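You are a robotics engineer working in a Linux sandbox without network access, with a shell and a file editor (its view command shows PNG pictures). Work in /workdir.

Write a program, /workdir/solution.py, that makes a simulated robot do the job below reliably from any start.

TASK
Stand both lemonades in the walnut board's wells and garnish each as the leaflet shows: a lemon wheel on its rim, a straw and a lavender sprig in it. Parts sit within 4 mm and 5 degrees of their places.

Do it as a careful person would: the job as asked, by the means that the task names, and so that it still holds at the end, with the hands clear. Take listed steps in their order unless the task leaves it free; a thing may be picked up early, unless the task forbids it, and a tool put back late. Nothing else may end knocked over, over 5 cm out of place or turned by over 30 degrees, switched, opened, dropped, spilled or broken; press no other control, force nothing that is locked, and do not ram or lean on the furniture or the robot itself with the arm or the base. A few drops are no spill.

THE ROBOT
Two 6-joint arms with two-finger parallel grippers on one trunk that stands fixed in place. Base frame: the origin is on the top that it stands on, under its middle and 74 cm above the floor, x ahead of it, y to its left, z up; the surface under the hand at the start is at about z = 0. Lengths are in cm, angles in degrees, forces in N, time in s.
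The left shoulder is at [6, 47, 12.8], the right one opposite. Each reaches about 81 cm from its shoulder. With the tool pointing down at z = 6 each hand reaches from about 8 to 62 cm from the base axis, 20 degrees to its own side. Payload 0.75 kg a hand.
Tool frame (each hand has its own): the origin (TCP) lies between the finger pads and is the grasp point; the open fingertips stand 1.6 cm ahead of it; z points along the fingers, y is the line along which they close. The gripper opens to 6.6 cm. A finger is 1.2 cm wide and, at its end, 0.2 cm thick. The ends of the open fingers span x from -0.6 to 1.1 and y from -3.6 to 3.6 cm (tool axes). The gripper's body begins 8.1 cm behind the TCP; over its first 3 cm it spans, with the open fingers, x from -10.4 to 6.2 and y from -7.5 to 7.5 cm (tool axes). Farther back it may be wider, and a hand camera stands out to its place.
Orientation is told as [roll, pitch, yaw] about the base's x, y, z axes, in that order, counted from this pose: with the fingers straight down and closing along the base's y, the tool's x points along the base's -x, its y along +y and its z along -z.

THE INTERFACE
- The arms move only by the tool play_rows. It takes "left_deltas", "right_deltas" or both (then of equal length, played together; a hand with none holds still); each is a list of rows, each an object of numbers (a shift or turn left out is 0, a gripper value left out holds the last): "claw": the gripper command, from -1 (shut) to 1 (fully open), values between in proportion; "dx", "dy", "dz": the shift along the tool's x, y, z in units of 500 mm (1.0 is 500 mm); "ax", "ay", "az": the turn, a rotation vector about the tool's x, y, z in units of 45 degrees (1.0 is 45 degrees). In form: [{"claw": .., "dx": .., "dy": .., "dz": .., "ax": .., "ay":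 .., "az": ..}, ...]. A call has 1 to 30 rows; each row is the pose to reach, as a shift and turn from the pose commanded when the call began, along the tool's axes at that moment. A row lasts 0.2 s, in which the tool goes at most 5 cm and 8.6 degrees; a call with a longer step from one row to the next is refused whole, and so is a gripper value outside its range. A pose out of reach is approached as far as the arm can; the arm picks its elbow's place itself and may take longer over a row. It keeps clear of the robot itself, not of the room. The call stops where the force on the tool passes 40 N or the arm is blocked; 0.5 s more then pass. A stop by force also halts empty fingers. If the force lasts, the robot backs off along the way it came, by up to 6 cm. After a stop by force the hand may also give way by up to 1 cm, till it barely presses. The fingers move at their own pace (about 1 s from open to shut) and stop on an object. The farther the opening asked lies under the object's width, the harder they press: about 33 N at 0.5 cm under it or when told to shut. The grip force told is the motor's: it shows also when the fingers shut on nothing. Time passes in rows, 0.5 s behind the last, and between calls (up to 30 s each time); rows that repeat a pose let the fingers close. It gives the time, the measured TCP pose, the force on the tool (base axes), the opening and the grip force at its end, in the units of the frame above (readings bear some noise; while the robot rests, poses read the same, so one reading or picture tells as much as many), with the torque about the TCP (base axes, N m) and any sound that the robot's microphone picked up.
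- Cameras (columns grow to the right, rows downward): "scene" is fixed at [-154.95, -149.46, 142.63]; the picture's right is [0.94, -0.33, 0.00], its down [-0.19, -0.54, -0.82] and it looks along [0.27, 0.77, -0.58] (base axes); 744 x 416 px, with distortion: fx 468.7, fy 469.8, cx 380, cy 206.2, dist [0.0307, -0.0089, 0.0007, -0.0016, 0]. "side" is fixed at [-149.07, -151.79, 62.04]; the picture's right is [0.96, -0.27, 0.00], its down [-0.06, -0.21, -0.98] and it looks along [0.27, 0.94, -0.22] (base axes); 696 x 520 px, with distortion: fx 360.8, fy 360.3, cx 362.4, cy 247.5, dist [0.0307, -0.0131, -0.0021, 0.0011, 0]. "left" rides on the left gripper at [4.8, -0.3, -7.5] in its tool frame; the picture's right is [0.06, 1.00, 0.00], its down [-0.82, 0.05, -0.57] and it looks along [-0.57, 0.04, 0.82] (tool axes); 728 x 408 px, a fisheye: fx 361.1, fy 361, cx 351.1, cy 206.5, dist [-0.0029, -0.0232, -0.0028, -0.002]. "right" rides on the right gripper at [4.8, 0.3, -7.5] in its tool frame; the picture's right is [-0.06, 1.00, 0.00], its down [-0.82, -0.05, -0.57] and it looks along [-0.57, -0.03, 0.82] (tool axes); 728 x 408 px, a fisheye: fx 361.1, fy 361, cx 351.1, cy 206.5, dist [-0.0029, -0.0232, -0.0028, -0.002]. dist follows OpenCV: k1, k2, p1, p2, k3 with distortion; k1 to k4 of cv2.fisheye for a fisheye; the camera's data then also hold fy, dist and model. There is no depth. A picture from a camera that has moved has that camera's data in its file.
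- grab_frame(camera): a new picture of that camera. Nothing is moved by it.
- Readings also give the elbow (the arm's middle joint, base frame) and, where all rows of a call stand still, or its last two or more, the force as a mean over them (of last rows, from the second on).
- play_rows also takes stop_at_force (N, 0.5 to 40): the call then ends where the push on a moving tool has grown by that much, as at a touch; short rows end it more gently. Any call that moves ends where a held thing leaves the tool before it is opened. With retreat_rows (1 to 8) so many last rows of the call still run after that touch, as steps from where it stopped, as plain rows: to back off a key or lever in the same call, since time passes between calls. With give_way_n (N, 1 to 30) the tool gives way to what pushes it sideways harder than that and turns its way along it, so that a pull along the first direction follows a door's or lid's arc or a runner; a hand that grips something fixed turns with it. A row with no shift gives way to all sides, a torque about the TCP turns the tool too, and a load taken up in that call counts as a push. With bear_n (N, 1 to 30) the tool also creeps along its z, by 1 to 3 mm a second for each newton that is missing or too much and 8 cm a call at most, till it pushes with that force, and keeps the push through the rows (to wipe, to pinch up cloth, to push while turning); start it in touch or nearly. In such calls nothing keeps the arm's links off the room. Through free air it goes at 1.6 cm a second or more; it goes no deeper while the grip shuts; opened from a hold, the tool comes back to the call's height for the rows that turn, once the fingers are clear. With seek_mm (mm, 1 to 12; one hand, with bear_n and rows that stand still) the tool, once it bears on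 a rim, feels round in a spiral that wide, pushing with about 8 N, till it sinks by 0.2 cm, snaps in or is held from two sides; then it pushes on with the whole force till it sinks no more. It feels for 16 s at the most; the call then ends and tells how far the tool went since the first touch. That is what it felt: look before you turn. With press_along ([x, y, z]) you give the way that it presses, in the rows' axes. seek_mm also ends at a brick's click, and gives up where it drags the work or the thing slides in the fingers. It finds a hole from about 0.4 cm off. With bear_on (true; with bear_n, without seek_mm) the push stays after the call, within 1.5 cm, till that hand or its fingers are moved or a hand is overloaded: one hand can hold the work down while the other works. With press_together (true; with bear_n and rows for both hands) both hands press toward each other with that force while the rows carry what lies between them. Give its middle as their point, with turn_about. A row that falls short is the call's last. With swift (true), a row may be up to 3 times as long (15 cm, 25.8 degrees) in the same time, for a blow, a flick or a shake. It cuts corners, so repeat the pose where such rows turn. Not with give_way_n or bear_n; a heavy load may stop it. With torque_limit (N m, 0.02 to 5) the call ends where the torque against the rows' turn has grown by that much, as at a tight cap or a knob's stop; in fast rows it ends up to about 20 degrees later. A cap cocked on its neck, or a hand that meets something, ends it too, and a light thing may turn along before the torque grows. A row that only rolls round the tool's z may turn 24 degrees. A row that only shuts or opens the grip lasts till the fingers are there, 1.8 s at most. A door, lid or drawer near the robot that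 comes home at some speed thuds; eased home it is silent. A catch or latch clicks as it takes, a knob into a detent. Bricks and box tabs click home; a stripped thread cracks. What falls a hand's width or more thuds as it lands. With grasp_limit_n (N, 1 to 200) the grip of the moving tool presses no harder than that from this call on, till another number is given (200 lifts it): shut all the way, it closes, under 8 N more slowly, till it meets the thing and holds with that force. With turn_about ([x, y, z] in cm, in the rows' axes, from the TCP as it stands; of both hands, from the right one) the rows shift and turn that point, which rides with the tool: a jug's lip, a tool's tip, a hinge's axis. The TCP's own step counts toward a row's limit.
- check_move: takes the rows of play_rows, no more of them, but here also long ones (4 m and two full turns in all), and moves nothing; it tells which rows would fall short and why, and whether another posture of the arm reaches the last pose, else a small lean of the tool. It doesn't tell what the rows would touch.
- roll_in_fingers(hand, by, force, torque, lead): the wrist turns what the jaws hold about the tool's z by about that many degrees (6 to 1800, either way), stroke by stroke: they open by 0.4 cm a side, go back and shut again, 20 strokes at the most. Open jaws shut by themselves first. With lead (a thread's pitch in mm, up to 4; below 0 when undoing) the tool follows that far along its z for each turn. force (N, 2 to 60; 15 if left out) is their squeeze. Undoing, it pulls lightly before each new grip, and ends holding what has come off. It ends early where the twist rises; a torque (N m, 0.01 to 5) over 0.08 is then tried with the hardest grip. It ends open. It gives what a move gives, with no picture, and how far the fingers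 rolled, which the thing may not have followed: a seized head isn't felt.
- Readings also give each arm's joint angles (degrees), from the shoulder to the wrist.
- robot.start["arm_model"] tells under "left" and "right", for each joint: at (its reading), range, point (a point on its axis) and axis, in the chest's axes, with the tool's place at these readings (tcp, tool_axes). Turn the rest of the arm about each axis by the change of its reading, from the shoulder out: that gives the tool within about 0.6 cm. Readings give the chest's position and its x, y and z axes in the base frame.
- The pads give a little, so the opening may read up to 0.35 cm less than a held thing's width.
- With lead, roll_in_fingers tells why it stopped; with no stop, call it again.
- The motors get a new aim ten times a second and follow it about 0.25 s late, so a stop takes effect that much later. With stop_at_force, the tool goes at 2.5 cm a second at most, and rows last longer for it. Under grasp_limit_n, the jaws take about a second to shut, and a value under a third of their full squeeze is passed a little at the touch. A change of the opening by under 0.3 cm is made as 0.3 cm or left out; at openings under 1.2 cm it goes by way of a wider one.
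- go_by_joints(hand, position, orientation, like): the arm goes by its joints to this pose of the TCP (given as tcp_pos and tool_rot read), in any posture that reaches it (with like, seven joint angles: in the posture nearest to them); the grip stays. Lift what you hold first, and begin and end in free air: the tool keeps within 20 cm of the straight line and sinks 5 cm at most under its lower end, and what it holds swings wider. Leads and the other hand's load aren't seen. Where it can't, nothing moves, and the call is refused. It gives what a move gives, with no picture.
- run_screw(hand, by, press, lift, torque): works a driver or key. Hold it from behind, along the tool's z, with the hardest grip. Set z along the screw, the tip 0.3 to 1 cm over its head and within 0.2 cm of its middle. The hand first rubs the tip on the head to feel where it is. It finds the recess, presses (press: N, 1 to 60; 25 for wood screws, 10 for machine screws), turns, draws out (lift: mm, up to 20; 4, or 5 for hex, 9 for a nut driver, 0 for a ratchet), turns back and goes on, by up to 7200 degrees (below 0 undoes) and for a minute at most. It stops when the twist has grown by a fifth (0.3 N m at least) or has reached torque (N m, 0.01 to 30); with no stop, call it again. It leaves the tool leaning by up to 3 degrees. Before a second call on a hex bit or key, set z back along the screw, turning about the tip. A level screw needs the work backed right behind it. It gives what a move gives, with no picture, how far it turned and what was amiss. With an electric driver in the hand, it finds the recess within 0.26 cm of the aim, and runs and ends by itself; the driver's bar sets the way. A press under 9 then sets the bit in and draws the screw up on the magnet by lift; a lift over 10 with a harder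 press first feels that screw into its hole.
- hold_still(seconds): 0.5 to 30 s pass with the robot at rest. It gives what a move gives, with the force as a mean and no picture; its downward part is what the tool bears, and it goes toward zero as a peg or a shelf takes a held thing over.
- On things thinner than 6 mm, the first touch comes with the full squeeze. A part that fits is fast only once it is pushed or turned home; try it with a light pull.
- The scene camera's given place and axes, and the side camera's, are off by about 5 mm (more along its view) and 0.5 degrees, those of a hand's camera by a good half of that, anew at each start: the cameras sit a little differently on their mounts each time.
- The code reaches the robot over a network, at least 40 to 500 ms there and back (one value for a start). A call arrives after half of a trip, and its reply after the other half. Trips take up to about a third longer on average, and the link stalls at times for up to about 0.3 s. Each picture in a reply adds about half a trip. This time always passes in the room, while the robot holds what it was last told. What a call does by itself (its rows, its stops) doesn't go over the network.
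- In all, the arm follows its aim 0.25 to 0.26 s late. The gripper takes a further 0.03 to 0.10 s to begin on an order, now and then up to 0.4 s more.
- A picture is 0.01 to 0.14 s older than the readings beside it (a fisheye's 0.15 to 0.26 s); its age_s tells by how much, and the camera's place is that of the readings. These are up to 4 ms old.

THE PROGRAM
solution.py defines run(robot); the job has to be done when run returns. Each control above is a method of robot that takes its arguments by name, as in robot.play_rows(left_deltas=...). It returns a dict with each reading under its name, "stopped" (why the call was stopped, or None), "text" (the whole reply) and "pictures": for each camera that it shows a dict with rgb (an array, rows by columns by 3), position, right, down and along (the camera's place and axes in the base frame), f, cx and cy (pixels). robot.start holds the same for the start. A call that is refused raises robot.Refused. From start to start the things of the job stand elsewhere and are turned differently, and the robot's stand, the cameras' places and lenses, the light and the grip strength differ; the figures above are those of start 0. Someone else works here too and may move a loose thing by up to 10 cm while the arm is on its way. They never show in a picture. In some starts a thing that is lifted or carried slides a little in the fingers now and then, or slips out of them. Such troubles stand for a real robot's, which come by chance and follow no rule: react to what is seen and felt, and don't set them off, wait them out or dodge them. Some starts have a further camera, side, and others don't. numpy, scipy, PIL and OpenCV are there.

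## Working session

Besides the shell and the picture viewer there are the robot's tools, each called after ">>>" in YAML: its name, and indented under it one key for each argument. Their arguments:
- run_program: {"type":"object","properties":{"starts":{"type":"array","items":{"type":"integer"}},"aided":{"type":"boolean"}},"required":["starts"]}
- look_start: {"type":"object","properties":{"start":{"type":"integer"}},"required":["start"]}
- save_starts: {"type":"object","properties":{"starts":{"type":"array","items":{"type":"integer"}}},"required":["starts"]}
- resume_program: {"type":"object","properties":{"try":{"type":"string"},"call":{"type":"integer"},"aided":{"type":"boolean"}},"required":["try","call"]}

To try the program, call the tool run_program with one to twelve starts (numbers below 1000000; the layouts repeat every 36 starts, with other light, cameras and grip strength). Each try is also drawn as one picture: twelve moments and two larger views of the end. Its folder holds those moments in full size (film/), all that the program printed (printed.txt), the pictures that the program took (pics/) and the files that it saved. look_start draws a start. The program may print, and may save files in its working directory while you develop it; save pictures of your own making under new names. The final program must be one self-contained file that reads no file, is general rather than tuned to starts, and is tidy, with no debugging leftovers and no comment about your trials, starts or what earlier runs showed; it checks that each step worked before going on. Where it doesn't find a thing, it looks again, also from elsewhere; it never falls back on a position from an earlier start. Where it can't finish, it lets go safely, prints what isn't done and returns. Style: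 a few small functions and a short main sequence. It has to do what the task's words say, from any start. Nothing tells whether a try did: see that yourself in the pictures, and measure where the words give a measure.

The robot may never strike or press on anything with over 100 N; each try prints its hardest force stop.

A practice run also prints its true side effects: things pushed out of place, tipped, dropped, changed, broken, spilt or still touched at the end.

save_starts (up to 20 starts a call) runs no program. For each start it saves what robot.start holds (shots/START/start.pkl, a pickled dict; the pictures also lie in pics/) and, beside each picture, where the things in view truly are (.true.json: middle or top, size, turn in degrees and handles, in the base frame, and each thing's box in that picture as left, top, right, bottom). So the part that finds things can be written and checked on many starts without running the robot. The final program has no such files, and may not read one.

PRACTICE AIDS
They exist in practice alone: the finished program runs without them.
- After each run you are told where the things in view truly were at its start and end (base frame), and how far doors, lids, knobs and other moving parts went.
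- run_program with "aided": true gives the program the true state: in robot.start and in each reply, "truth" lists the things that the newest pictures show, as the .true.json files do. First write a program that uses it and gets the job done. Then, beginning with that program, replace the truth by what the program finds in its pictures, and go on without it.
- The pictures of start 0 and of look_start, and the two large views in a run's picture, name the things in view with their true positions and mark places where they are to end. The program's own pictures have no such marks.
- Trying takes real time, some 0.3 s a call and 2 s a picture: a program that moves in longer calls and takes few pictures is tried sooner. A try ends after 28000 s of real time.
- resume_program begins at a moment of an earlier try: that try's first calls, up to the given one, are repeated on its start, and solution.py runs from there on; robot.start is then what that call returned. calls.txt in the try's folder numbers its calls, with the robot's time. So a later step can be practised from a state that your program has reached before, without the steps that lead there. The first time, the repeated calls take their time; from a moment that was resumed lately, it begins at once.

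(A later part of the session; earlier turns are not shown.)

>>> run_program:
  starts: [82,83,84,85,86,88,89,90,93,94,95,96]

```text
start 82: the program ran to its end; ended at 1956 s after 946 calls; force stops 0; side effects: none; picture: runs/114_start82/film.png
truly, at the start (base frame, cm): walnut serving board middle [16.5, 0.6, 0.9], turned -114.0 degrees; slim lemonade glass middle [8.0, 22.3, 7.5], turned -72.0 degrees; slit lemon wheel middle [0.7, -22.4, 3.2], turned 24.0 degrees; copper straw middle [25.7, -19.1, 10.6], turned -96.0 degrees; cut lavender sprig middle [23.4, 18.7, 11.2], turned -58.0 degrees; slim lemonade glass middle [16.0, 36.0, 7.5], turned -99.0 degrees; slit lemon wheel middle [2.9, -27.6, 3.2], turned 24.0 degrees; copper straw middle [25.1, -24.6, 10.6], turned -96.0 degrees; cut lavender sprig middle [34.0, 30.1, 11.2], turned -72.0 degrees; white bud vase middle [21.5, 20.4, 3.5], turned -57.0 degrees; bamboo straw holder middle [25.4, -21.8, 2.5], turned -96.0 degrees; leaflet middle [44.9, 1.4, 13.3], turned -84.0 degrees; white bud vase middle [32.3, 32.0, 3.5], turned -70.0 degrees; steel garnish dish middle [4.9, -23.7, 1.8], turned -66.0 degrees
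truly, at the end (base frame, cm): walnut serving board middle [16.5, 0.6, 0.9], turned -114.0 degrees; slim lemonade glass middle [13.9, -4.7, 8.3], turned -59.0 degrees; slit lemon wheel middle [20.0, 8.4, 15.4], turned 68.0 degrees; copper straw middle [15.0, -4.5, 12.0], turned -69.0 degrees; cut lavender sprig middle [13.8, -3.9, 13.5], turned -26.0 degrees; slim lemonade glass middle [18.9, 6.0, 8.3], turned 127.0 degrees; slit lemon wheel middle [13.0, -7.2, 15.4], turned 66.0 degrees; copper straw middle [19.3, 5.5, 12.0], turned -63.0 degrees; cut lavender sprig middle [18.0, 5.8, 13.5], turned -26.0 degrees; white bud vase middle [32.3, 32.0, 3.5], turned -70.0 degrees; bamboo straw holder middle [25.4, -21.8, 2.5], turned -96.0 degrees; white bud vase middle [21.4, 20.4, 3.5], turned -56.0 degrees; steel garnish dish middle [4.9, -23.7, 1.8], turned -66.0 degrees

start 83: the program ran to its end; ended at 1591 s after 972 calls; force stops 0; side effects: none; picture: runs/114_start83/film.png
truly, at the start (base frame, cm): walnut serving board middle [19.7, 0.0, 0.9], turned -94.0 degrees; slim lemonade glass middle [11.9, 25.0, 7.5], turned -88.0 degrees; slit lemon wheel middle [0.8, -17.5, 3.2], turned 22.0 degrees; copper straw middle [25.4, -19.3, 10.6], turned -61.0 degrees; cut lavender sprig middle [31.0, 16.5, 11.2], turned -86.0 degrees; slim lemonade glass middle [0.9, 26.1, 7.5], turned -109.0 degrees; slit lemon wheel middle [2.9, -22.7, 3.2], turned 22.0 degrees; copper straw middle [28.1, -24.2, 10.6], turned -61.0 degrees; cut lavender sprig middle [20.4, 29.9, 11.2], turned -103.0 degrees; bamboo straw holder middle [26.7, -21.7, 2.5], turned -61.0 degrees; leaflet middle [47.7, -5.3, 13.3], turned -93.0 degrees; white bud vase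 middle [30.2, 19.0, 3.5], turned -85.0 degrees; white bud vase middle [19.9, 32.4, 3.5], turned -101.0 degrees; steel garnish dish middle [5.0, -18.9, 1.8], turned -68.0 degrees
truly, at the end (base frame, cm): walnut serving board middle [19.7, 0.0, 0.9], turned -94.0 degrees; slim lemonade glass middle [20.0, 6.0, 8.3], turned -84.0 degrees; slit lemon wheel middle [19.2, -8.9, 15.4], turned 86.0 degrees; copper straw middle [20.0, -5.5, 12.0], turned -44.0 degrees; cut lavender sprig middle [18.7, -5.5, 13.5], turned -20.0 degrees; slim lemonade glass middle [19.4, -6.2, 8.3], turned -95.0 degrees; slit lemon wheel middle [20.3, 8.7, 15.4], turned 87.0 degrees; copper straw middle [20.7, 5.3, 12.0], turned -30.0 degrees; cut lavender sprig middle [19.4, 5.4, 13.5], turned -9.0 degrees; white bud vase middle [19.9, 32.4, 3.5], turned -101.0 degrees; bamboo straw holder middle [26.7, -21.7, 2.5], turned -61.0 degrees; white bud vase middle [30.2, 18.9, 3.5], turned -85.0 degrees; steel garnish dish middle [5.0, -18.9, 1.8], turned -68.0 degrees

start 84: the program ran to its end; ended at 1701 s after 968 calls; force stops 0; side effects: none; picture: runs/114_start84/film.png
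truly, at the start (base frame, cm): walnut serving board middle [17.1, 1.6, 0.9], turned -90.0 degrees; slim lemonade glass middle [7.5, 19.5, 7.5], turned -81.0 degrees; slit lemon wheel middle [10.0, -20.3, 3.2], turned 12.0 degrees; copper straw middle [25.5, -18.9, 10.6], turned -81.0 degrees; cut lavender sprig middle [27.4, 18.3, 11.2], turned -85.0 degrees; slim lemonade glass middle [17.9, 20.7, 7.5], turned -66.0 degrees; slit lemon wheel middle [11.2, -25.8, 3.2], turned 12.0 degrees; copper straw middle [26.3, -24.4, 10.6], turned -81.0 degrees; cut lavender sprig middle [25.8, 30.3, 11.2], turned -110.0 degrees; bamboo straw holder middle [25.9, -21.6, 2.5], turned -81.0 degrees; white bud vase middle [26.5, 20.7, 3.5], turned -84.0 degrees; leaflet middle [46.9, 0.6, 13.3], turned -104.0 degrees; white bud vase middle [25.6, 32.9, 3.5], turned -108.0 degrees; steel garnish dish middle [13.9, -22.4, 1.8], turned -78.0 degrees
truly, at the end (base frame, cm): walnut serving board middle [17.1, 1.6, 0.9], turned -90.0 degrees; slim lemonade glass middle [17.0, -4.5, 8.3], turned -94.0 degrees; slit lemon wheel middle [17.1, 10.1, 15.4], turned 90.0 degrees; copper straw middle [17.6, -3.8, 12.0], turned -61.0 degrees; cut lavender sprig middle [16.3, -3.9, 13.5], turned -19.0 degrees; slim lemonade glass middle [17.1, 7.5, 8.3], turned -100.0 degrees; slit lemon wheel middle [17.0, -7.2, 15.4], turned 90.0 degrees; copper straw middle [17.8, 6.8, 12.0], turned -46.0 degrees; cut lavender sprig middle [16.3, 6.9, 13.5], turned -20.0 degrees; white bud vase middle [25.6, 32.9, 3.5], turned -108.0 degrees; bamboo straw holder middle [25.9, -21.6, 2.5], turned -81.0 degrees; steel garnish dish middle [13.9, -22.4, 1.8], turned -78.0 degrees; white bud vase middle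 [26.5, 20.7, 3.5], turned -84.0 degrees

start 85: the program ran to its end; ended at 1611 s after 963 calls; force stops 0; side effects: none; picture: runs/114_start85/film.png
truly, at the start (base frame, cm): walnut serving board middle [25.0, 1.6, 0.9], turned -91.0 degrees; slim lemonade glass middle [19.4, 24.7, 7.5], turned -93.0 degrees; slit lemon wheel middle [7.5, -14.1, 3.2], turned -24.0 degrees; copper straw middle [22.2, -24.4, 10.6], turned -95.0 degrees; cut lavender sprig middle [33.3, 14.8, 11.2], turned -97.0 degrees; slim lemonade glass middle [0.9, 31.9, 7.5], turned -86.0 degrees; slit lemon wheel middle [5.3, -19.2, 3.2], turned -24.0 degrees; copper straw middle [21.7, -30.0, 10.6], turned -95.0 degrees; cut lavender sprig middle [22.9, 33.7, 11.2], turned -59.0 degrees; leaflet middle [50.9, -6.2, 13.3], turned -94.0 degrees; white bud vase middle [32.9, 17.3, 3.5], turned -96.0 degrees; bamboo straw holder middle [22.0, -27.2, 2.5], turned -95.0 degrees; white bud vase middle [20.8, 35.1, 3.5], turned -57.0 degrees; steel garnish dish middle [9.5, -18.0, 1.8], turned -114.0 degrees
truly, at the end (base frame, cm): walnut serving board middle [25.0, 1.6, 0.9], turned -91.0 degrees; slim lemonade glass middle [25.0, -4.4, 8.3], turned -128.0 degrees; slit lemon wheel middle [25.2, 10.2, 15.4], turned -91.0 degrees; copper straw middle [25.6, -3.7, 12.0], turned -83.0 degrees; cut lavender sprig middle [24.4, 7.1, 13.5], turned 2.0 degrees; slim lemonade glass middle [25.3, 7.6, 8.3], turned 86.0 degrees; slit lemon wheel middle [25.1, -7.1, 15.4], turned -92.0 degrees; copper straw middle [25.8, 7.1, 12.0], turned -79.0 degrees; cut lavender sprig middle [24.1, -3.7, 13.5], turned -24.0 degrees; white bud vase middle [20.8, 35.1, 3.5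], turned -57.0 degrees; bamboo straw holder middle [22.0, -27.2, 2.5], turned -95.0 degrees; steel garnish dish middle [9.5, -18.0, 1.8], turned -114.0 degrees; white bud vase middle [32.9, 17.3, 3.5], turned -95.0 degrees

start 86: the program ran to its end; ended at 1918 s after 1112 calls; force stops 0; side effects: none; picture: runs/114_start86/film.png
truly, at the start (base frame, cm): walnut serving board middle [16.7, 4.3, 0.9], turned -97.0 degrees; slim lemonade glass middle [7.1, 24.8, 7.5], turned -81.0 degrees; slit lemon wheel middle [9.5, -24.5, 3.2], turned -14.0 degrees; copper straw middle [26.2, -14.9, 10.6], turned -107.0 degrees; cut lavender sprig middle [29.5, 17.4, 11.2], turned -89.0 degrees; slim lemonade glass middle [12.1, 34.9, 7.5], turned -70.0 degrees; slit lemon wheel middle [8.1, -29.9, 3.2], turned -14.0 degrees; copper straw middle [24.6, -20.3, 10.6], turned -107.0 degrees; cut lavender sprig middle [29.5, 33.8, 11.2], turned -115.0 degrees; white bud vase middle [28.8, 19.9, 3.5], turned -88.0 degrees; leaflet middle [47.1, 6.5, 13.3], turned -93.0 degrees; white bud vase middle [29.5, 36.4, 3.5], turned -113.0 degrees; bamboo straw holder middle [25.4, -17.6, 2.5], turned -107.0 degrees; steel garnish dish middle [12.0, -28.0, 1.8], turned -104.0 degrees
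truly, at the end (base frame, cm): walnut serving board middle [16.7, 4.3, 0.9], turned -97.0 degrees; slim lemonade glass middle [15.7, -1.8, 8.3], turned -66.0 degrees; slit lemon wheel middle [17.9, 12.9, 15.4], turned 86.0 degrees; copper straw middle [16.6, -1.2, 12.0], turned -91.0 degrees; cut lavender sprig middle [15.3, -1.0, 13.5], turned 102.0 degrees; slim lemonade glass middle [17.4, 10.2, 8.3], turned 156.0 degrees; slit lemon wheel middle [15.3, -4.5, 15.4], turned 84.0 degrees; copper straw middle [17.9, 9.4, 12.0], turned -84.0 degrees; cut lavender sprig middle [16.6, 9.8, 13.5], turned -110.0 degrees; white bud vase middle [29.5, 36.4, 3.5], turned -113.0 degrees; steel garnish dish middle [12.0, -28.0, 1.8], turned -104.0 degrees; white bud vase middle [28.8, 19.9, 3.5], turned -88.0 degrees; bamboo straw holder middle [25.4, -17.6, 2.5], turned -107.0 degrees
the right lavender sprig is not in its place

start 88: the program ran to its end; ended at 5306 s after 2820 calls; force stops 0; side effects: none; picture: runs/114_start88/film.png
truly, at the start (base frame, cm): walnut serving board middle [18.1, 0.2, 0.9], turned -98.0 degrees; slim lemonade glass middle [1.8, 11.4, 7.5], turned -68.0 degrees; slit lemon wheel middle [5.1, -23.0, 3.2], turned -20.0 degrees; copper straw middle [22.0, -24.1, 10.6], turned -87.0 degrees; cut lavender sprig middle [19.1, 23.2, 11.2], turned -98.0 degrees; slim lemonade glass middle [9.3, 32.5, 7.5], turned -103.0 degrees; slit lemon wheel middle [3.1, -28.2, 3.2], turned -20.0 degrees; copper straw middle [22.3, -29.7, 10.6], turned -87.0 degrees; cut lavender sprig middle [33.3, 32.7, 11.2], turned -88.0 degrees; leaflet middle [46.2, -4.5, 13.3], turned -97.0 degrees; white bud vase middle [18.7,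 25.8, 3.5], turned -97.0 degrees; bamboo straw holder middle [22.1, -26.9, 2.5], turned -87.0 degrees; white bud vase middle [32.1, 35.0, 3.5], turned -86.0 degrees; steel garnish dish middle [7.3, -26.7, 1.8], turned -110.0 degrees
truly, at the end (base frame, cm): walnut serving board middle [18.1, 0.3, 0.9], turned -98.0 degrees; slim lemonade glass middle [17.4, -5.7, 8.3], turned -27.0 degrees; slit lemon wheel middle [19.4, 8.7, 15.4], turned -99.0 degrees; copper straw middle [17.8, -6.6, 11.7], turned -52.0 degrees; cut lavender sprig middle [18.9, -5.4, 13.0], turned 103.0 degrees; slim lemonade glass middle [19.1, 6.1, 8.3], turned 151.0 degrees; slit lemon wheel middle [16.7, -8.3, 15.4], turned -96.0 degrees; copper straw middle [19.4, 5.6, 12.0], turned -25.0 degrees; cut lavender sprig middle [18.2, 5.7, 13.5], turned 64.0 degrees; white bud vase middle [18.7, 25.8, 3.5], turned -97.0 degrees; bamboo straw holder middle [22.1, -26.9, 2.5], turned -87.0 degrees; white bud vase middle [32.1, 35.0, 3.5], turned -86.0 degrees; steel garnish dish middle [7.2, -26.7, 1.8], turned -110.0 degrees
the right straw is not in its place
the left straw is not in its place
the left lavender sprig is not in its place
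the left straw is not in its place
the left lemon wheel is not in its place
the left lavender sprig is not in its place
the right lavender sprig is not in its place
the right straw is not in its place
the right straw is not in its place
the left arm has no clear way to where it is needed
the right straw is not in its place
the left arm has no clear way to where it is needed
the right straw is not in its place
the left arm has no clear way to where it is needed
the right straw is not in its place
the left arm has no clear way to where it is needed
the right straw is not in its place
the right lavender sprig is not in its place
the right straw is not in its place
the right lavender sprig is not in its place
the right straw is not in its place
the right lavender sprig is not in its place
the lavender sprig has slipped out of the fingers
the right straw is not in its place
the right lavender sprig is not in its place
the lavender sprig has slipped out of the fingers
the right straw is not in its place
the right lavender sprig is not in its place
the right straw is not in its place
the right lavender sprig is not in its place
the right straw is not in its place
the right lavender sprig is not in its place
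Not done: the right straw is not seen in its place.
Not done: the right lavender sprig is not seen in its place.

start 89: the program ran to its end; ended at 5336 s after 2522 calls; force stops 0; side effects: gn sprig1 broken; picture: runs/114_start89/film.png
truly, at the start (base frame, cm): walnut serving board middle [17.5, 3.2, 0.9], turned -84.0 degrees; slim lemonade glass middle [2.6, 12.8, 7.5], turned -97.0 degrees; slit lemon wheel middle [8.5, -17.3, 3.2], turned -18.0 degrees; copper straw middle [22.8, -18.5, 10.6], turned -94.0 degrees; cut lavender sprig middle [28.2, 17.6, 11.2], turned -96.0 degrees; slim lemonade glass middle [3.1, 33.2, 7.5], turned -92.0 degrees; slit lemon wheel middle [6.8, -22.6, 3.2], turned -18.0 degrees; copper straw middle [22.4, -24.1, 10.6], turned -94.0 degrees; cut lavender sprig middle [19.2, 23.4, 11.2], turned -83.0 degrees; white bud vase middle [27.8, 20.1, 3.5], turned -94.0 degrees; white bud vase middle [17.8, 25.6, 3.5], turned -81.0 degrees; leaflet middle [44.8, -5.5, 13.3], turned -81.0 degrees; bamboo straw holder middle [22.6, -21.3, 2.5], turned -94.0 degrees
truly, at the end (base frame, cm): walnut serving board middle [17.5, 3.2, 0.9], turned -84.0 degrees; slim lemonade glass middle [18.2, -2.9, 8.3], turned -87.0 degrees; slit lemon wheel middle [18.9, 11.0, 15.4], turned 45.0 degrees; copper straw middle [18.7, -2.2, 12.0], turned -137.0 degrees; cut lavender sprig middle [16.3, 8.3, 13.4], turned 46.0 degrees; slim lemonade glass middle [16.8, 9.2, 8.3], turned 155.0 degrees; slit lemon wheel middle [18.0, -5.6, 15.4], turned -86.0 degrees; copper straw middle [17.5, 8.6, 12.0], turned -26.0 degrees; cut lavender sprig middle [17.5, -2.3, 13.5], turned -166.0 degrees; white bud vase middle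 [17.8, 25.6, 3.5], turned -81.0 degrees; bamboo straw holder middle [22.6, -21.3, 2.5], turned -94.0 degrees; white bud vase middle [27.8, 20.1, 3.5], turned -94.0 degrees; steel garnish dish middle [10.8, -21.0, 1.8], turned -108.0 degrees
the right lavender sprig is not in its place
the right straw is not in its place
the right straw is not in its place
the left straw is not in its place
the left lavender sprig is not in its place
the left straw is not in its place
the right straw is not in its place
the right lavender sprig is not in its place
the right straw is not in its place
the right straw is not in its place
the left lemon wheel is not in its place
the left lavender sprig is not in its place
the left arm has no clear way to where it is needed
the left lemon wheel is not in its place
the left lavender sprig is not in its place
the left arm has no clear way to where it is needed
the left lemon wheel is not in its place
the left lavender sprig is not in its place
the left arm has no clear way to where it is needed
the left lemon wheel is not in its place
the left lavender sprig is not in its place
the left arm has no clear way to where it is needed
the left lemon wheel is not in its place
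the left lavender sprig is not in its place
the left arm has no clear way to where it is needed
the left lemon wheel is not in its place
the left lavender sprig is not in its place
Not done: the left lemon wheel is not seen in its place.

start 90: the program ran to its end; ended at 1799 s after 968 calls; force stops 0; side effects: none; picture: runs/114_start90/film.png
truly, at the start (base frame, cm): walnut serving board middle [19.9, -1.1, 0.9], turned -91.0 degrees; slim lemonade glass middle [3.5, 14.8, 7.5], turned -94.0 degrees; slit lemon wheel middle [12.3, -21.9, 3.2], turned -18.0 degrees; copper straw middle [25.2, -24.4, 10.6], turned -66.0 degrees; cut lavender sprig middle [26.3, 19.2, 11.2], turned -87.0 degrees; slim lemonade glass middle [15.0, 35.1, 7.5], turned -77.0 degrees; slit lemon wheel middle [10.5, -27.2, 3.2], turned -18.0 degrees; copper straw middle [27.5, -29.5, 10.6], turned -66.0 degrees; cut lavender sprig middle [15.1, 21.8, 11.2], turned -73.0 degrees; bamboo straw holder middle [26.3, -27.0, 2.5], turned -66.0 degrees; white bud vase middle [25.5, 21.7, 3.5], turned -86.0 degrees; leaflet middle [46.7, -1.7, 13.3], turned -99.0 degrees; white bud vase middle [13.4, 23.7, 3.5], turned -71.0 degrees; steel garnish dish middle [14.6, -25.6, 1.8], turned -108.0 degrees
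truly, at the end (base frame, cm): walnut serving board middle [19.9, -1.1, 0.9], turned -91.0 degrees; slim lemonade glass middle [19.7, -7.0, 8.3], turned -61.0 degrees; slit lemon wheel middle [20.0, 7.4, 15.4], turned 87.0 degrees; copper straw middle [20.4, -6.4, 12.0], turned -45.0 degrees; cut lavender sprig middle [19.2, 4.3, 13.5], turned 3.0 degrees; slim lemonade glass middle [19.9, 4.8, 8.3], turned 41.0 degrees; slit lemon wheel middle [19.7, -9.7, 15.4], turned 89.0 degrees; copper straw middle [20.6, 4.3, 12.0], turned -30.0 degrees; cut lavender sprig middle [19.1, -6.3, 13.5], turned -46.0 degrees; bamboo straw holder middle [26.3, -26.9, 2.5], turned -66.0 degrees; white bud vase middle [13.4, 23.7, 3.5], turned -71.0 degrees; steel garnish dish middle [14.5, -25.6, 1.8], turned -108.0 degrees; white bud vase middle [25.5, 21.7, 3.5], turned -86.0 degrees

start 93: the program ran to its end; ended at 4188 s after 2289 calls; force stops 0; side effects: gn wheel2 broken; picture: runs/114_start93/film.png
truly, at the start (base frame, cm): walnut serving board middle [16.9, -0.9, 0.9], turned -92.0 degrees; slim lemonade glass middle [12.9, 20.5, 7.5], turned -100.0 degrees; slit lemon wheel middle [8.1, -19.1, 3.2], turned 3.0 degrees; copper straw middle [23.2, -21.0, 10.6], turned -61.0 degrees; cut lavender sprig middle [25.5, 18.8, 11.2], turned -83.0 degrees; slim lemonade glass middle [16.8, 32.0, 7.5], turned -82.0 degrees; slit lemon wheel middle [8.3, -24.7, 3.2], turned 3.0 degrees; copper straw middle [26.0, -25.9, 10.6], turned -61.0 degrees; cut lavender sprig middle [29.6, 28.5, 11.2], turned -58.0 degrees; bamboo straw holder middle [24.6, -23.5, 2.5], turned -61.0 degrees; white bud vase middle [24.5, 21.2, 3.5], turned -82.0 degrees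; leaflet middle [50.7, 6.3, 13.3], turned -89.0 degrees; white bud vase middle [27.5, 29.9, 3.5], turned -56.0 degrees; steel garnish dish middle [11.5, -21.8, 1.8], turned -87.0 degrees
truly, at the end (base frame, cm): walnut serving board middle [16.9, -0.9, 0.9], turned -92.0 degrees; slim lemonade glass middle [16.7, -6.8, 8.3], turned -96.0 degrees; slit lemon wheel middle [17.2, 7.8, 15.4], turned 88.0 degrees; copper straw middle [17.3, -8.1, 11.9], turned -40.0 degrees; cut lavender sprig middle [16.4, 4.7, 13.5], turned -1.0 degrees; slim lemonade glass middle [17.2, 5.2, 8.3], turned -62.0 degrees; slit lemon wheel middle [16.7, -9.5, 15.4], turned 91.0 degrees; copper straw middle [17.9, 4.5, 12.0], turned -24.0 degrees; cut lavender sprig middle [18.4, -6.9, 13.1], turned 105.0 degrees; white bud vase middle [27.5, 29.9, 3.5], turned -56.0 degrees; bamboo straw holder middle [24.6, -23.5, 2.5], turned -61.0 degrees; white bud vase middle [24.5, 21.2, 3.5], turned -82.0 degrees; steel garnish dish middle [11.5, -21.8, 1.8], turned -87.0 degrees
the right lemon wheel is not in its place
the right lavender sprig is not in its place
the right straw is not in its place
the right lavender sprig is not in its place
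the right straw is not in its place
the left arm has no clear way to where it is needed
the right straw is not in its place
the left arm has no clear way to where it is needed
the right straw is not in its place
the left arm has no clear way to where it is needed
the right straw is not in its place
the left arm has no clear way to where it is needed
the right straw is not in its place
the left arm has no clear way to where it is needed
the right straw is not in its place
the right lavender sprig is not in its place
the lavender sprig has slipped out of the fingers
the right straw is not in its place
the right lavender sprig is not in its place
the right straw is not in its place
the right lavender sprig is not in its place
the right straw is not in its place
the right lavender sprig is not in its place
the right straw is not in its place
the right lavender sprig is not in its place
the right straw is not in its place
the right lavender sprig is not in its place
the right straw is not in its place
the right lavender sprig is not in its place
the right straw is not in its place
Not done: the right straw is not seen in its place.
Not done: the right lavender sprig is not seen in its place.

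start 94: the program ran to its end; ended at 1551 s after 979 calls; force stops 0; side effects: none; picture: runs/114_start94/film.png
truly, at the start (base frame, cm): walnut serving board middle [18.5, -0.9, 0.9], turned -109.0 degrees; slim lemonade glass middle [12.6, 22.7, 7.5], turned -106.0 degrees; slit lemon wheel middle [6.4, -20.8, 3.2], turned -15.0 degrees; copper straw middle [22.6, -24.2, 10.6], turned -100.0 degrees; cut lavender sprig middle [27.7, 19.5, 11.2], turned -91.0 degrees; slim lemonade glass middle [14.9, 33.0, 7.5], turned -61.0 degrees; slit lemon wheel middle [5.0, -26.3, 3.2], turned -15.0 degrees; copper straw middle [21.7, -29.8, 10.6], turned -100.0 degrees; cut lavender sprig middle [28.0, 29.3, 11.2], turned -72.0 degrees; white bud vase middle [27.1, 22.0, 3.5], turned -90.0 degrees; leaflet middle [46.1, -3.4, 13.3], turned -88.0 degrees; bamboo straw holder middle [22.1, -27.0, 2.5], turned -100.0 degrees; white bud vase middle [26.2, 31.1, 3.5], turned -70.0 degrees; steel garnish dish middle [8.9, -24.4, 1.8], turned -105.0 degrees
truly, at the end (base frame, cm): walnut serving board middle [18.4, -0.9, 0.9], turned -109.0 degrees; slim lemonade glass middle [16.3, -6.6, 8.3], turned -104.0 degrees; slit lemon wheel middle [21.2, 7.4, 15.4], turned -108.0 degrees; copper straw middle [17.3, -6.1, 12.0], turned -94.0 degrees; cut lavender sprig middle [19.6, 4.5, 13.5], turned -11.0 degrees; slim lemonade glass middle [20.4, 4.7, 8.3], turned 38.0 degrees; slit lemon wheel middle [15.4, -9.3, 15.4], turned -110.0 degrees; copper straw middle [20.8, 3.8, 12.0], turned -107.0 degrees; cut lavender sprig middle [16.0, -5.6, 13.5], turned -46.0 degrees; bamboo straw holder middle [22.1, -27.0, 2.5], turned -100.0 degrees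; white bud vase middle [26.2, 31.1, 3.5], turned -70.0 degrees; white bud vase middle [27.1, 22.0, 3.5], turned -90.0 degrees; steel garnish dish middle [8.9, -24.4, 1.8], turned -105.0 degrees
the straw is not where it was

start 95: the program ran to its end; ended at 1581 s after 965 calls; force stops 0; side effects: none; picture: runs/114_start95/film.png
truly, at the start (base frame, cm): walnut serving board middle [20.3, -1.4, 0.9], turned -102.0 degrees; slim lemonade glass middle [17.9, 19.5, 7.5], turned -60.0 degrees; slit lemon wheel middle [1.3, -21.0, 3.2], turned 3.0 degrees; copper straw middle [24.2, -25.6, 10.6], turned -114.0 degrees; cut lavender sprig middle [29.1, 18.9, 11.2], turned -97.0 degrees; slim lemonade glass middle [6.4, 31.7, 7.5], turned -87.0 degrees; slit lemon wheel middle [1.6, -26.6, 3.2], turned 3.0 degrees; copper straw middle [22.0, -30.7, 10.6], turned -114.0 degrees; cut lavender sprig middle [28.5, 34.3, 11.2], turned -98.0 degrees; leaflet middle [44.7, -6.1, 13.3], turned -89.0 degrees; white bud vase middle [28.8, 21.4, 3.5], turned -96.0 degrees; bamboo straw holder middle [23.1, -28.1, 2.5], turned -114.0 degrees; white bud vase middle [27.7, 36.8, 3.5], turned -96.0 degrees; steel garnish dish middle [4.8, -23.6, 1.8], turned -87.0 degrees
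truly, at the end (base frame, cm): walnut serving board middle [20.3, -1.4, 0.9], turned -102.0 degrees; slim lemonade glass middle [19.2, -7.2, 8.3], turned -77.0 degrees; slit lemon wheel middle [22.5, 7.1, 15.4], turned -103.0 degrees; copper straw middle [20.0, -6.8, 12.0], turned -103.0 degrees; cut lavender sprig middle [18.7, -6.6, 13.5], turned -14.0 degrees; slim lemonade glass middle [21.8, 4.5, 8.3], turned -175.0 degrees; slit lemon wheel middle [18.7, -9.9, 15.4], turned -102.0 degrees; copper straw middle [22.2, 3.6, 12.0], turned -64.0 degrees; cut lavender sprig middle [20.9, 4.0, 13.5], turned -28.0 degrees; white bud vase middle [27.7, 36.8, 3.5], turned -96.0 degrees; bamboo straw holder middle [23.1, -28.1, 2.5], turned -114.0 degrees; white bud vase middle [28.8, 21.4, 3.5], turned -96.0 degrees; steel garnish dish middle [4.8, -23.6, 1.8], turned -86.0 degrees

start 96: the program ran to its end; ended at 1820 s after 1089 calls; force stops 0; side effects: none; picture: runs/114_start96/film.png
truly, at the start (base frame, cm): walnut serving board middle [17.8, -1.1, 0.9], turned -86.0 degrees; slim lemonade glass middle [3.7, 14.7, 7.5], turned -57.0 degrees; slit lemon wheel middle [13.9, -24.9, 3.2], turned -31.0 degrees; copper straw middle [33.4, -20.4, 10.6], turned -127.0 degrees; cut lavender sprig middle [25.9, 17.0, 11.2], turned -53.0 degrees; slim lemonade glass middle [6.0, 29.0, 7.5], turned -125.0 degrees; slit lemon wheel middle [11.1, -29.7, 3.2], turned -31.0 degrees; copper straw middle [30.0, -24.8, 10.6], turned -127.0 degrees; cut lavender sprig middle [18.1, 34.4, 11.2], turned -79.0 degrees; leaflet middle [42.8, 7.7, 13.3], turned -93.0 degrees; bamboo straw holder middle [31.7, -22.6, 2.5], turned -127.0 degrees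; white bud vase middle [23.9, 18.6, 3.5], turned -52.0 degrees; steel garnish dish middle [15.4, -29.0, 1.8], turned -121.0 degrees; white bud vase middle [16.6, 36.5, 3.5], turned -77.0 degrees
truly, at the end (base frame, cm): walnut serving board middle [17.8, -1.1, 0.9], turned -86.0 degrees; slim lemonade glass middle [18.2, -7.3, 8.3], turned -61.0 degrees; slit lemon wheel middle [17.0, 7.6, 15.4], turned -85.0 degrees; copper straw middle [18.7, -6.5, 12.0], turned -93.0 degrees; cut lavender sprig middle [17.4, -6.6, 13.5], turned -24.0 degrees; slim lemonade glass middle [17.3, 4.9, 8.3], turned -65.0 degrees; slit lemon wheel middle [18.3, -10.0, 15.4], turned 94.0 degrees; copper straw middle [18.1, 4.2, 12.0], turned -77.0 degrees; cut lavender sprig middle [16.8, 4.3, 13.5], turned -21.0 degrees; white bud vase middle [16.6, 36.5, 3.5], turned -77.0 degrees; steel garnish dish middle [15.4, -29.0, 1.8], turned -121.0 degrees; bamboo straw holder middle [31.7, -22.6, 2.5], turned -127.0 degrees; white bud vase middle [23.8, 18.6, 3.5], turned -52.0 degrees
the left lavender sprig is not in its place
```

```bash
cd /workdir; ls; ls runs | tail -20; wc -l src/*.py; cmp solution.py old/final_E.py && echo same
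```

```text
__pycache__
dev
old
pics
runs
shots
solution.py
src
start0
106_start72
107_start72
108_start72
109_start72
110_start72
111_start72
112_start72
113_start72
114_start82
114_start83
114_start84
114_start85
114_start86
114_start88
114_start89
114_start90
114_start93
114_start94
114_start95
114_start96
  172 src/a_geom.py
  172 src/b_view.py
  353 src/c_things.py
  211 src/d_arm.py
  137 src/e_plan.py
  210 src/f_cell.py
  386 src/g_steps.py
   86 src/z_main.py
 1727 total
same
```

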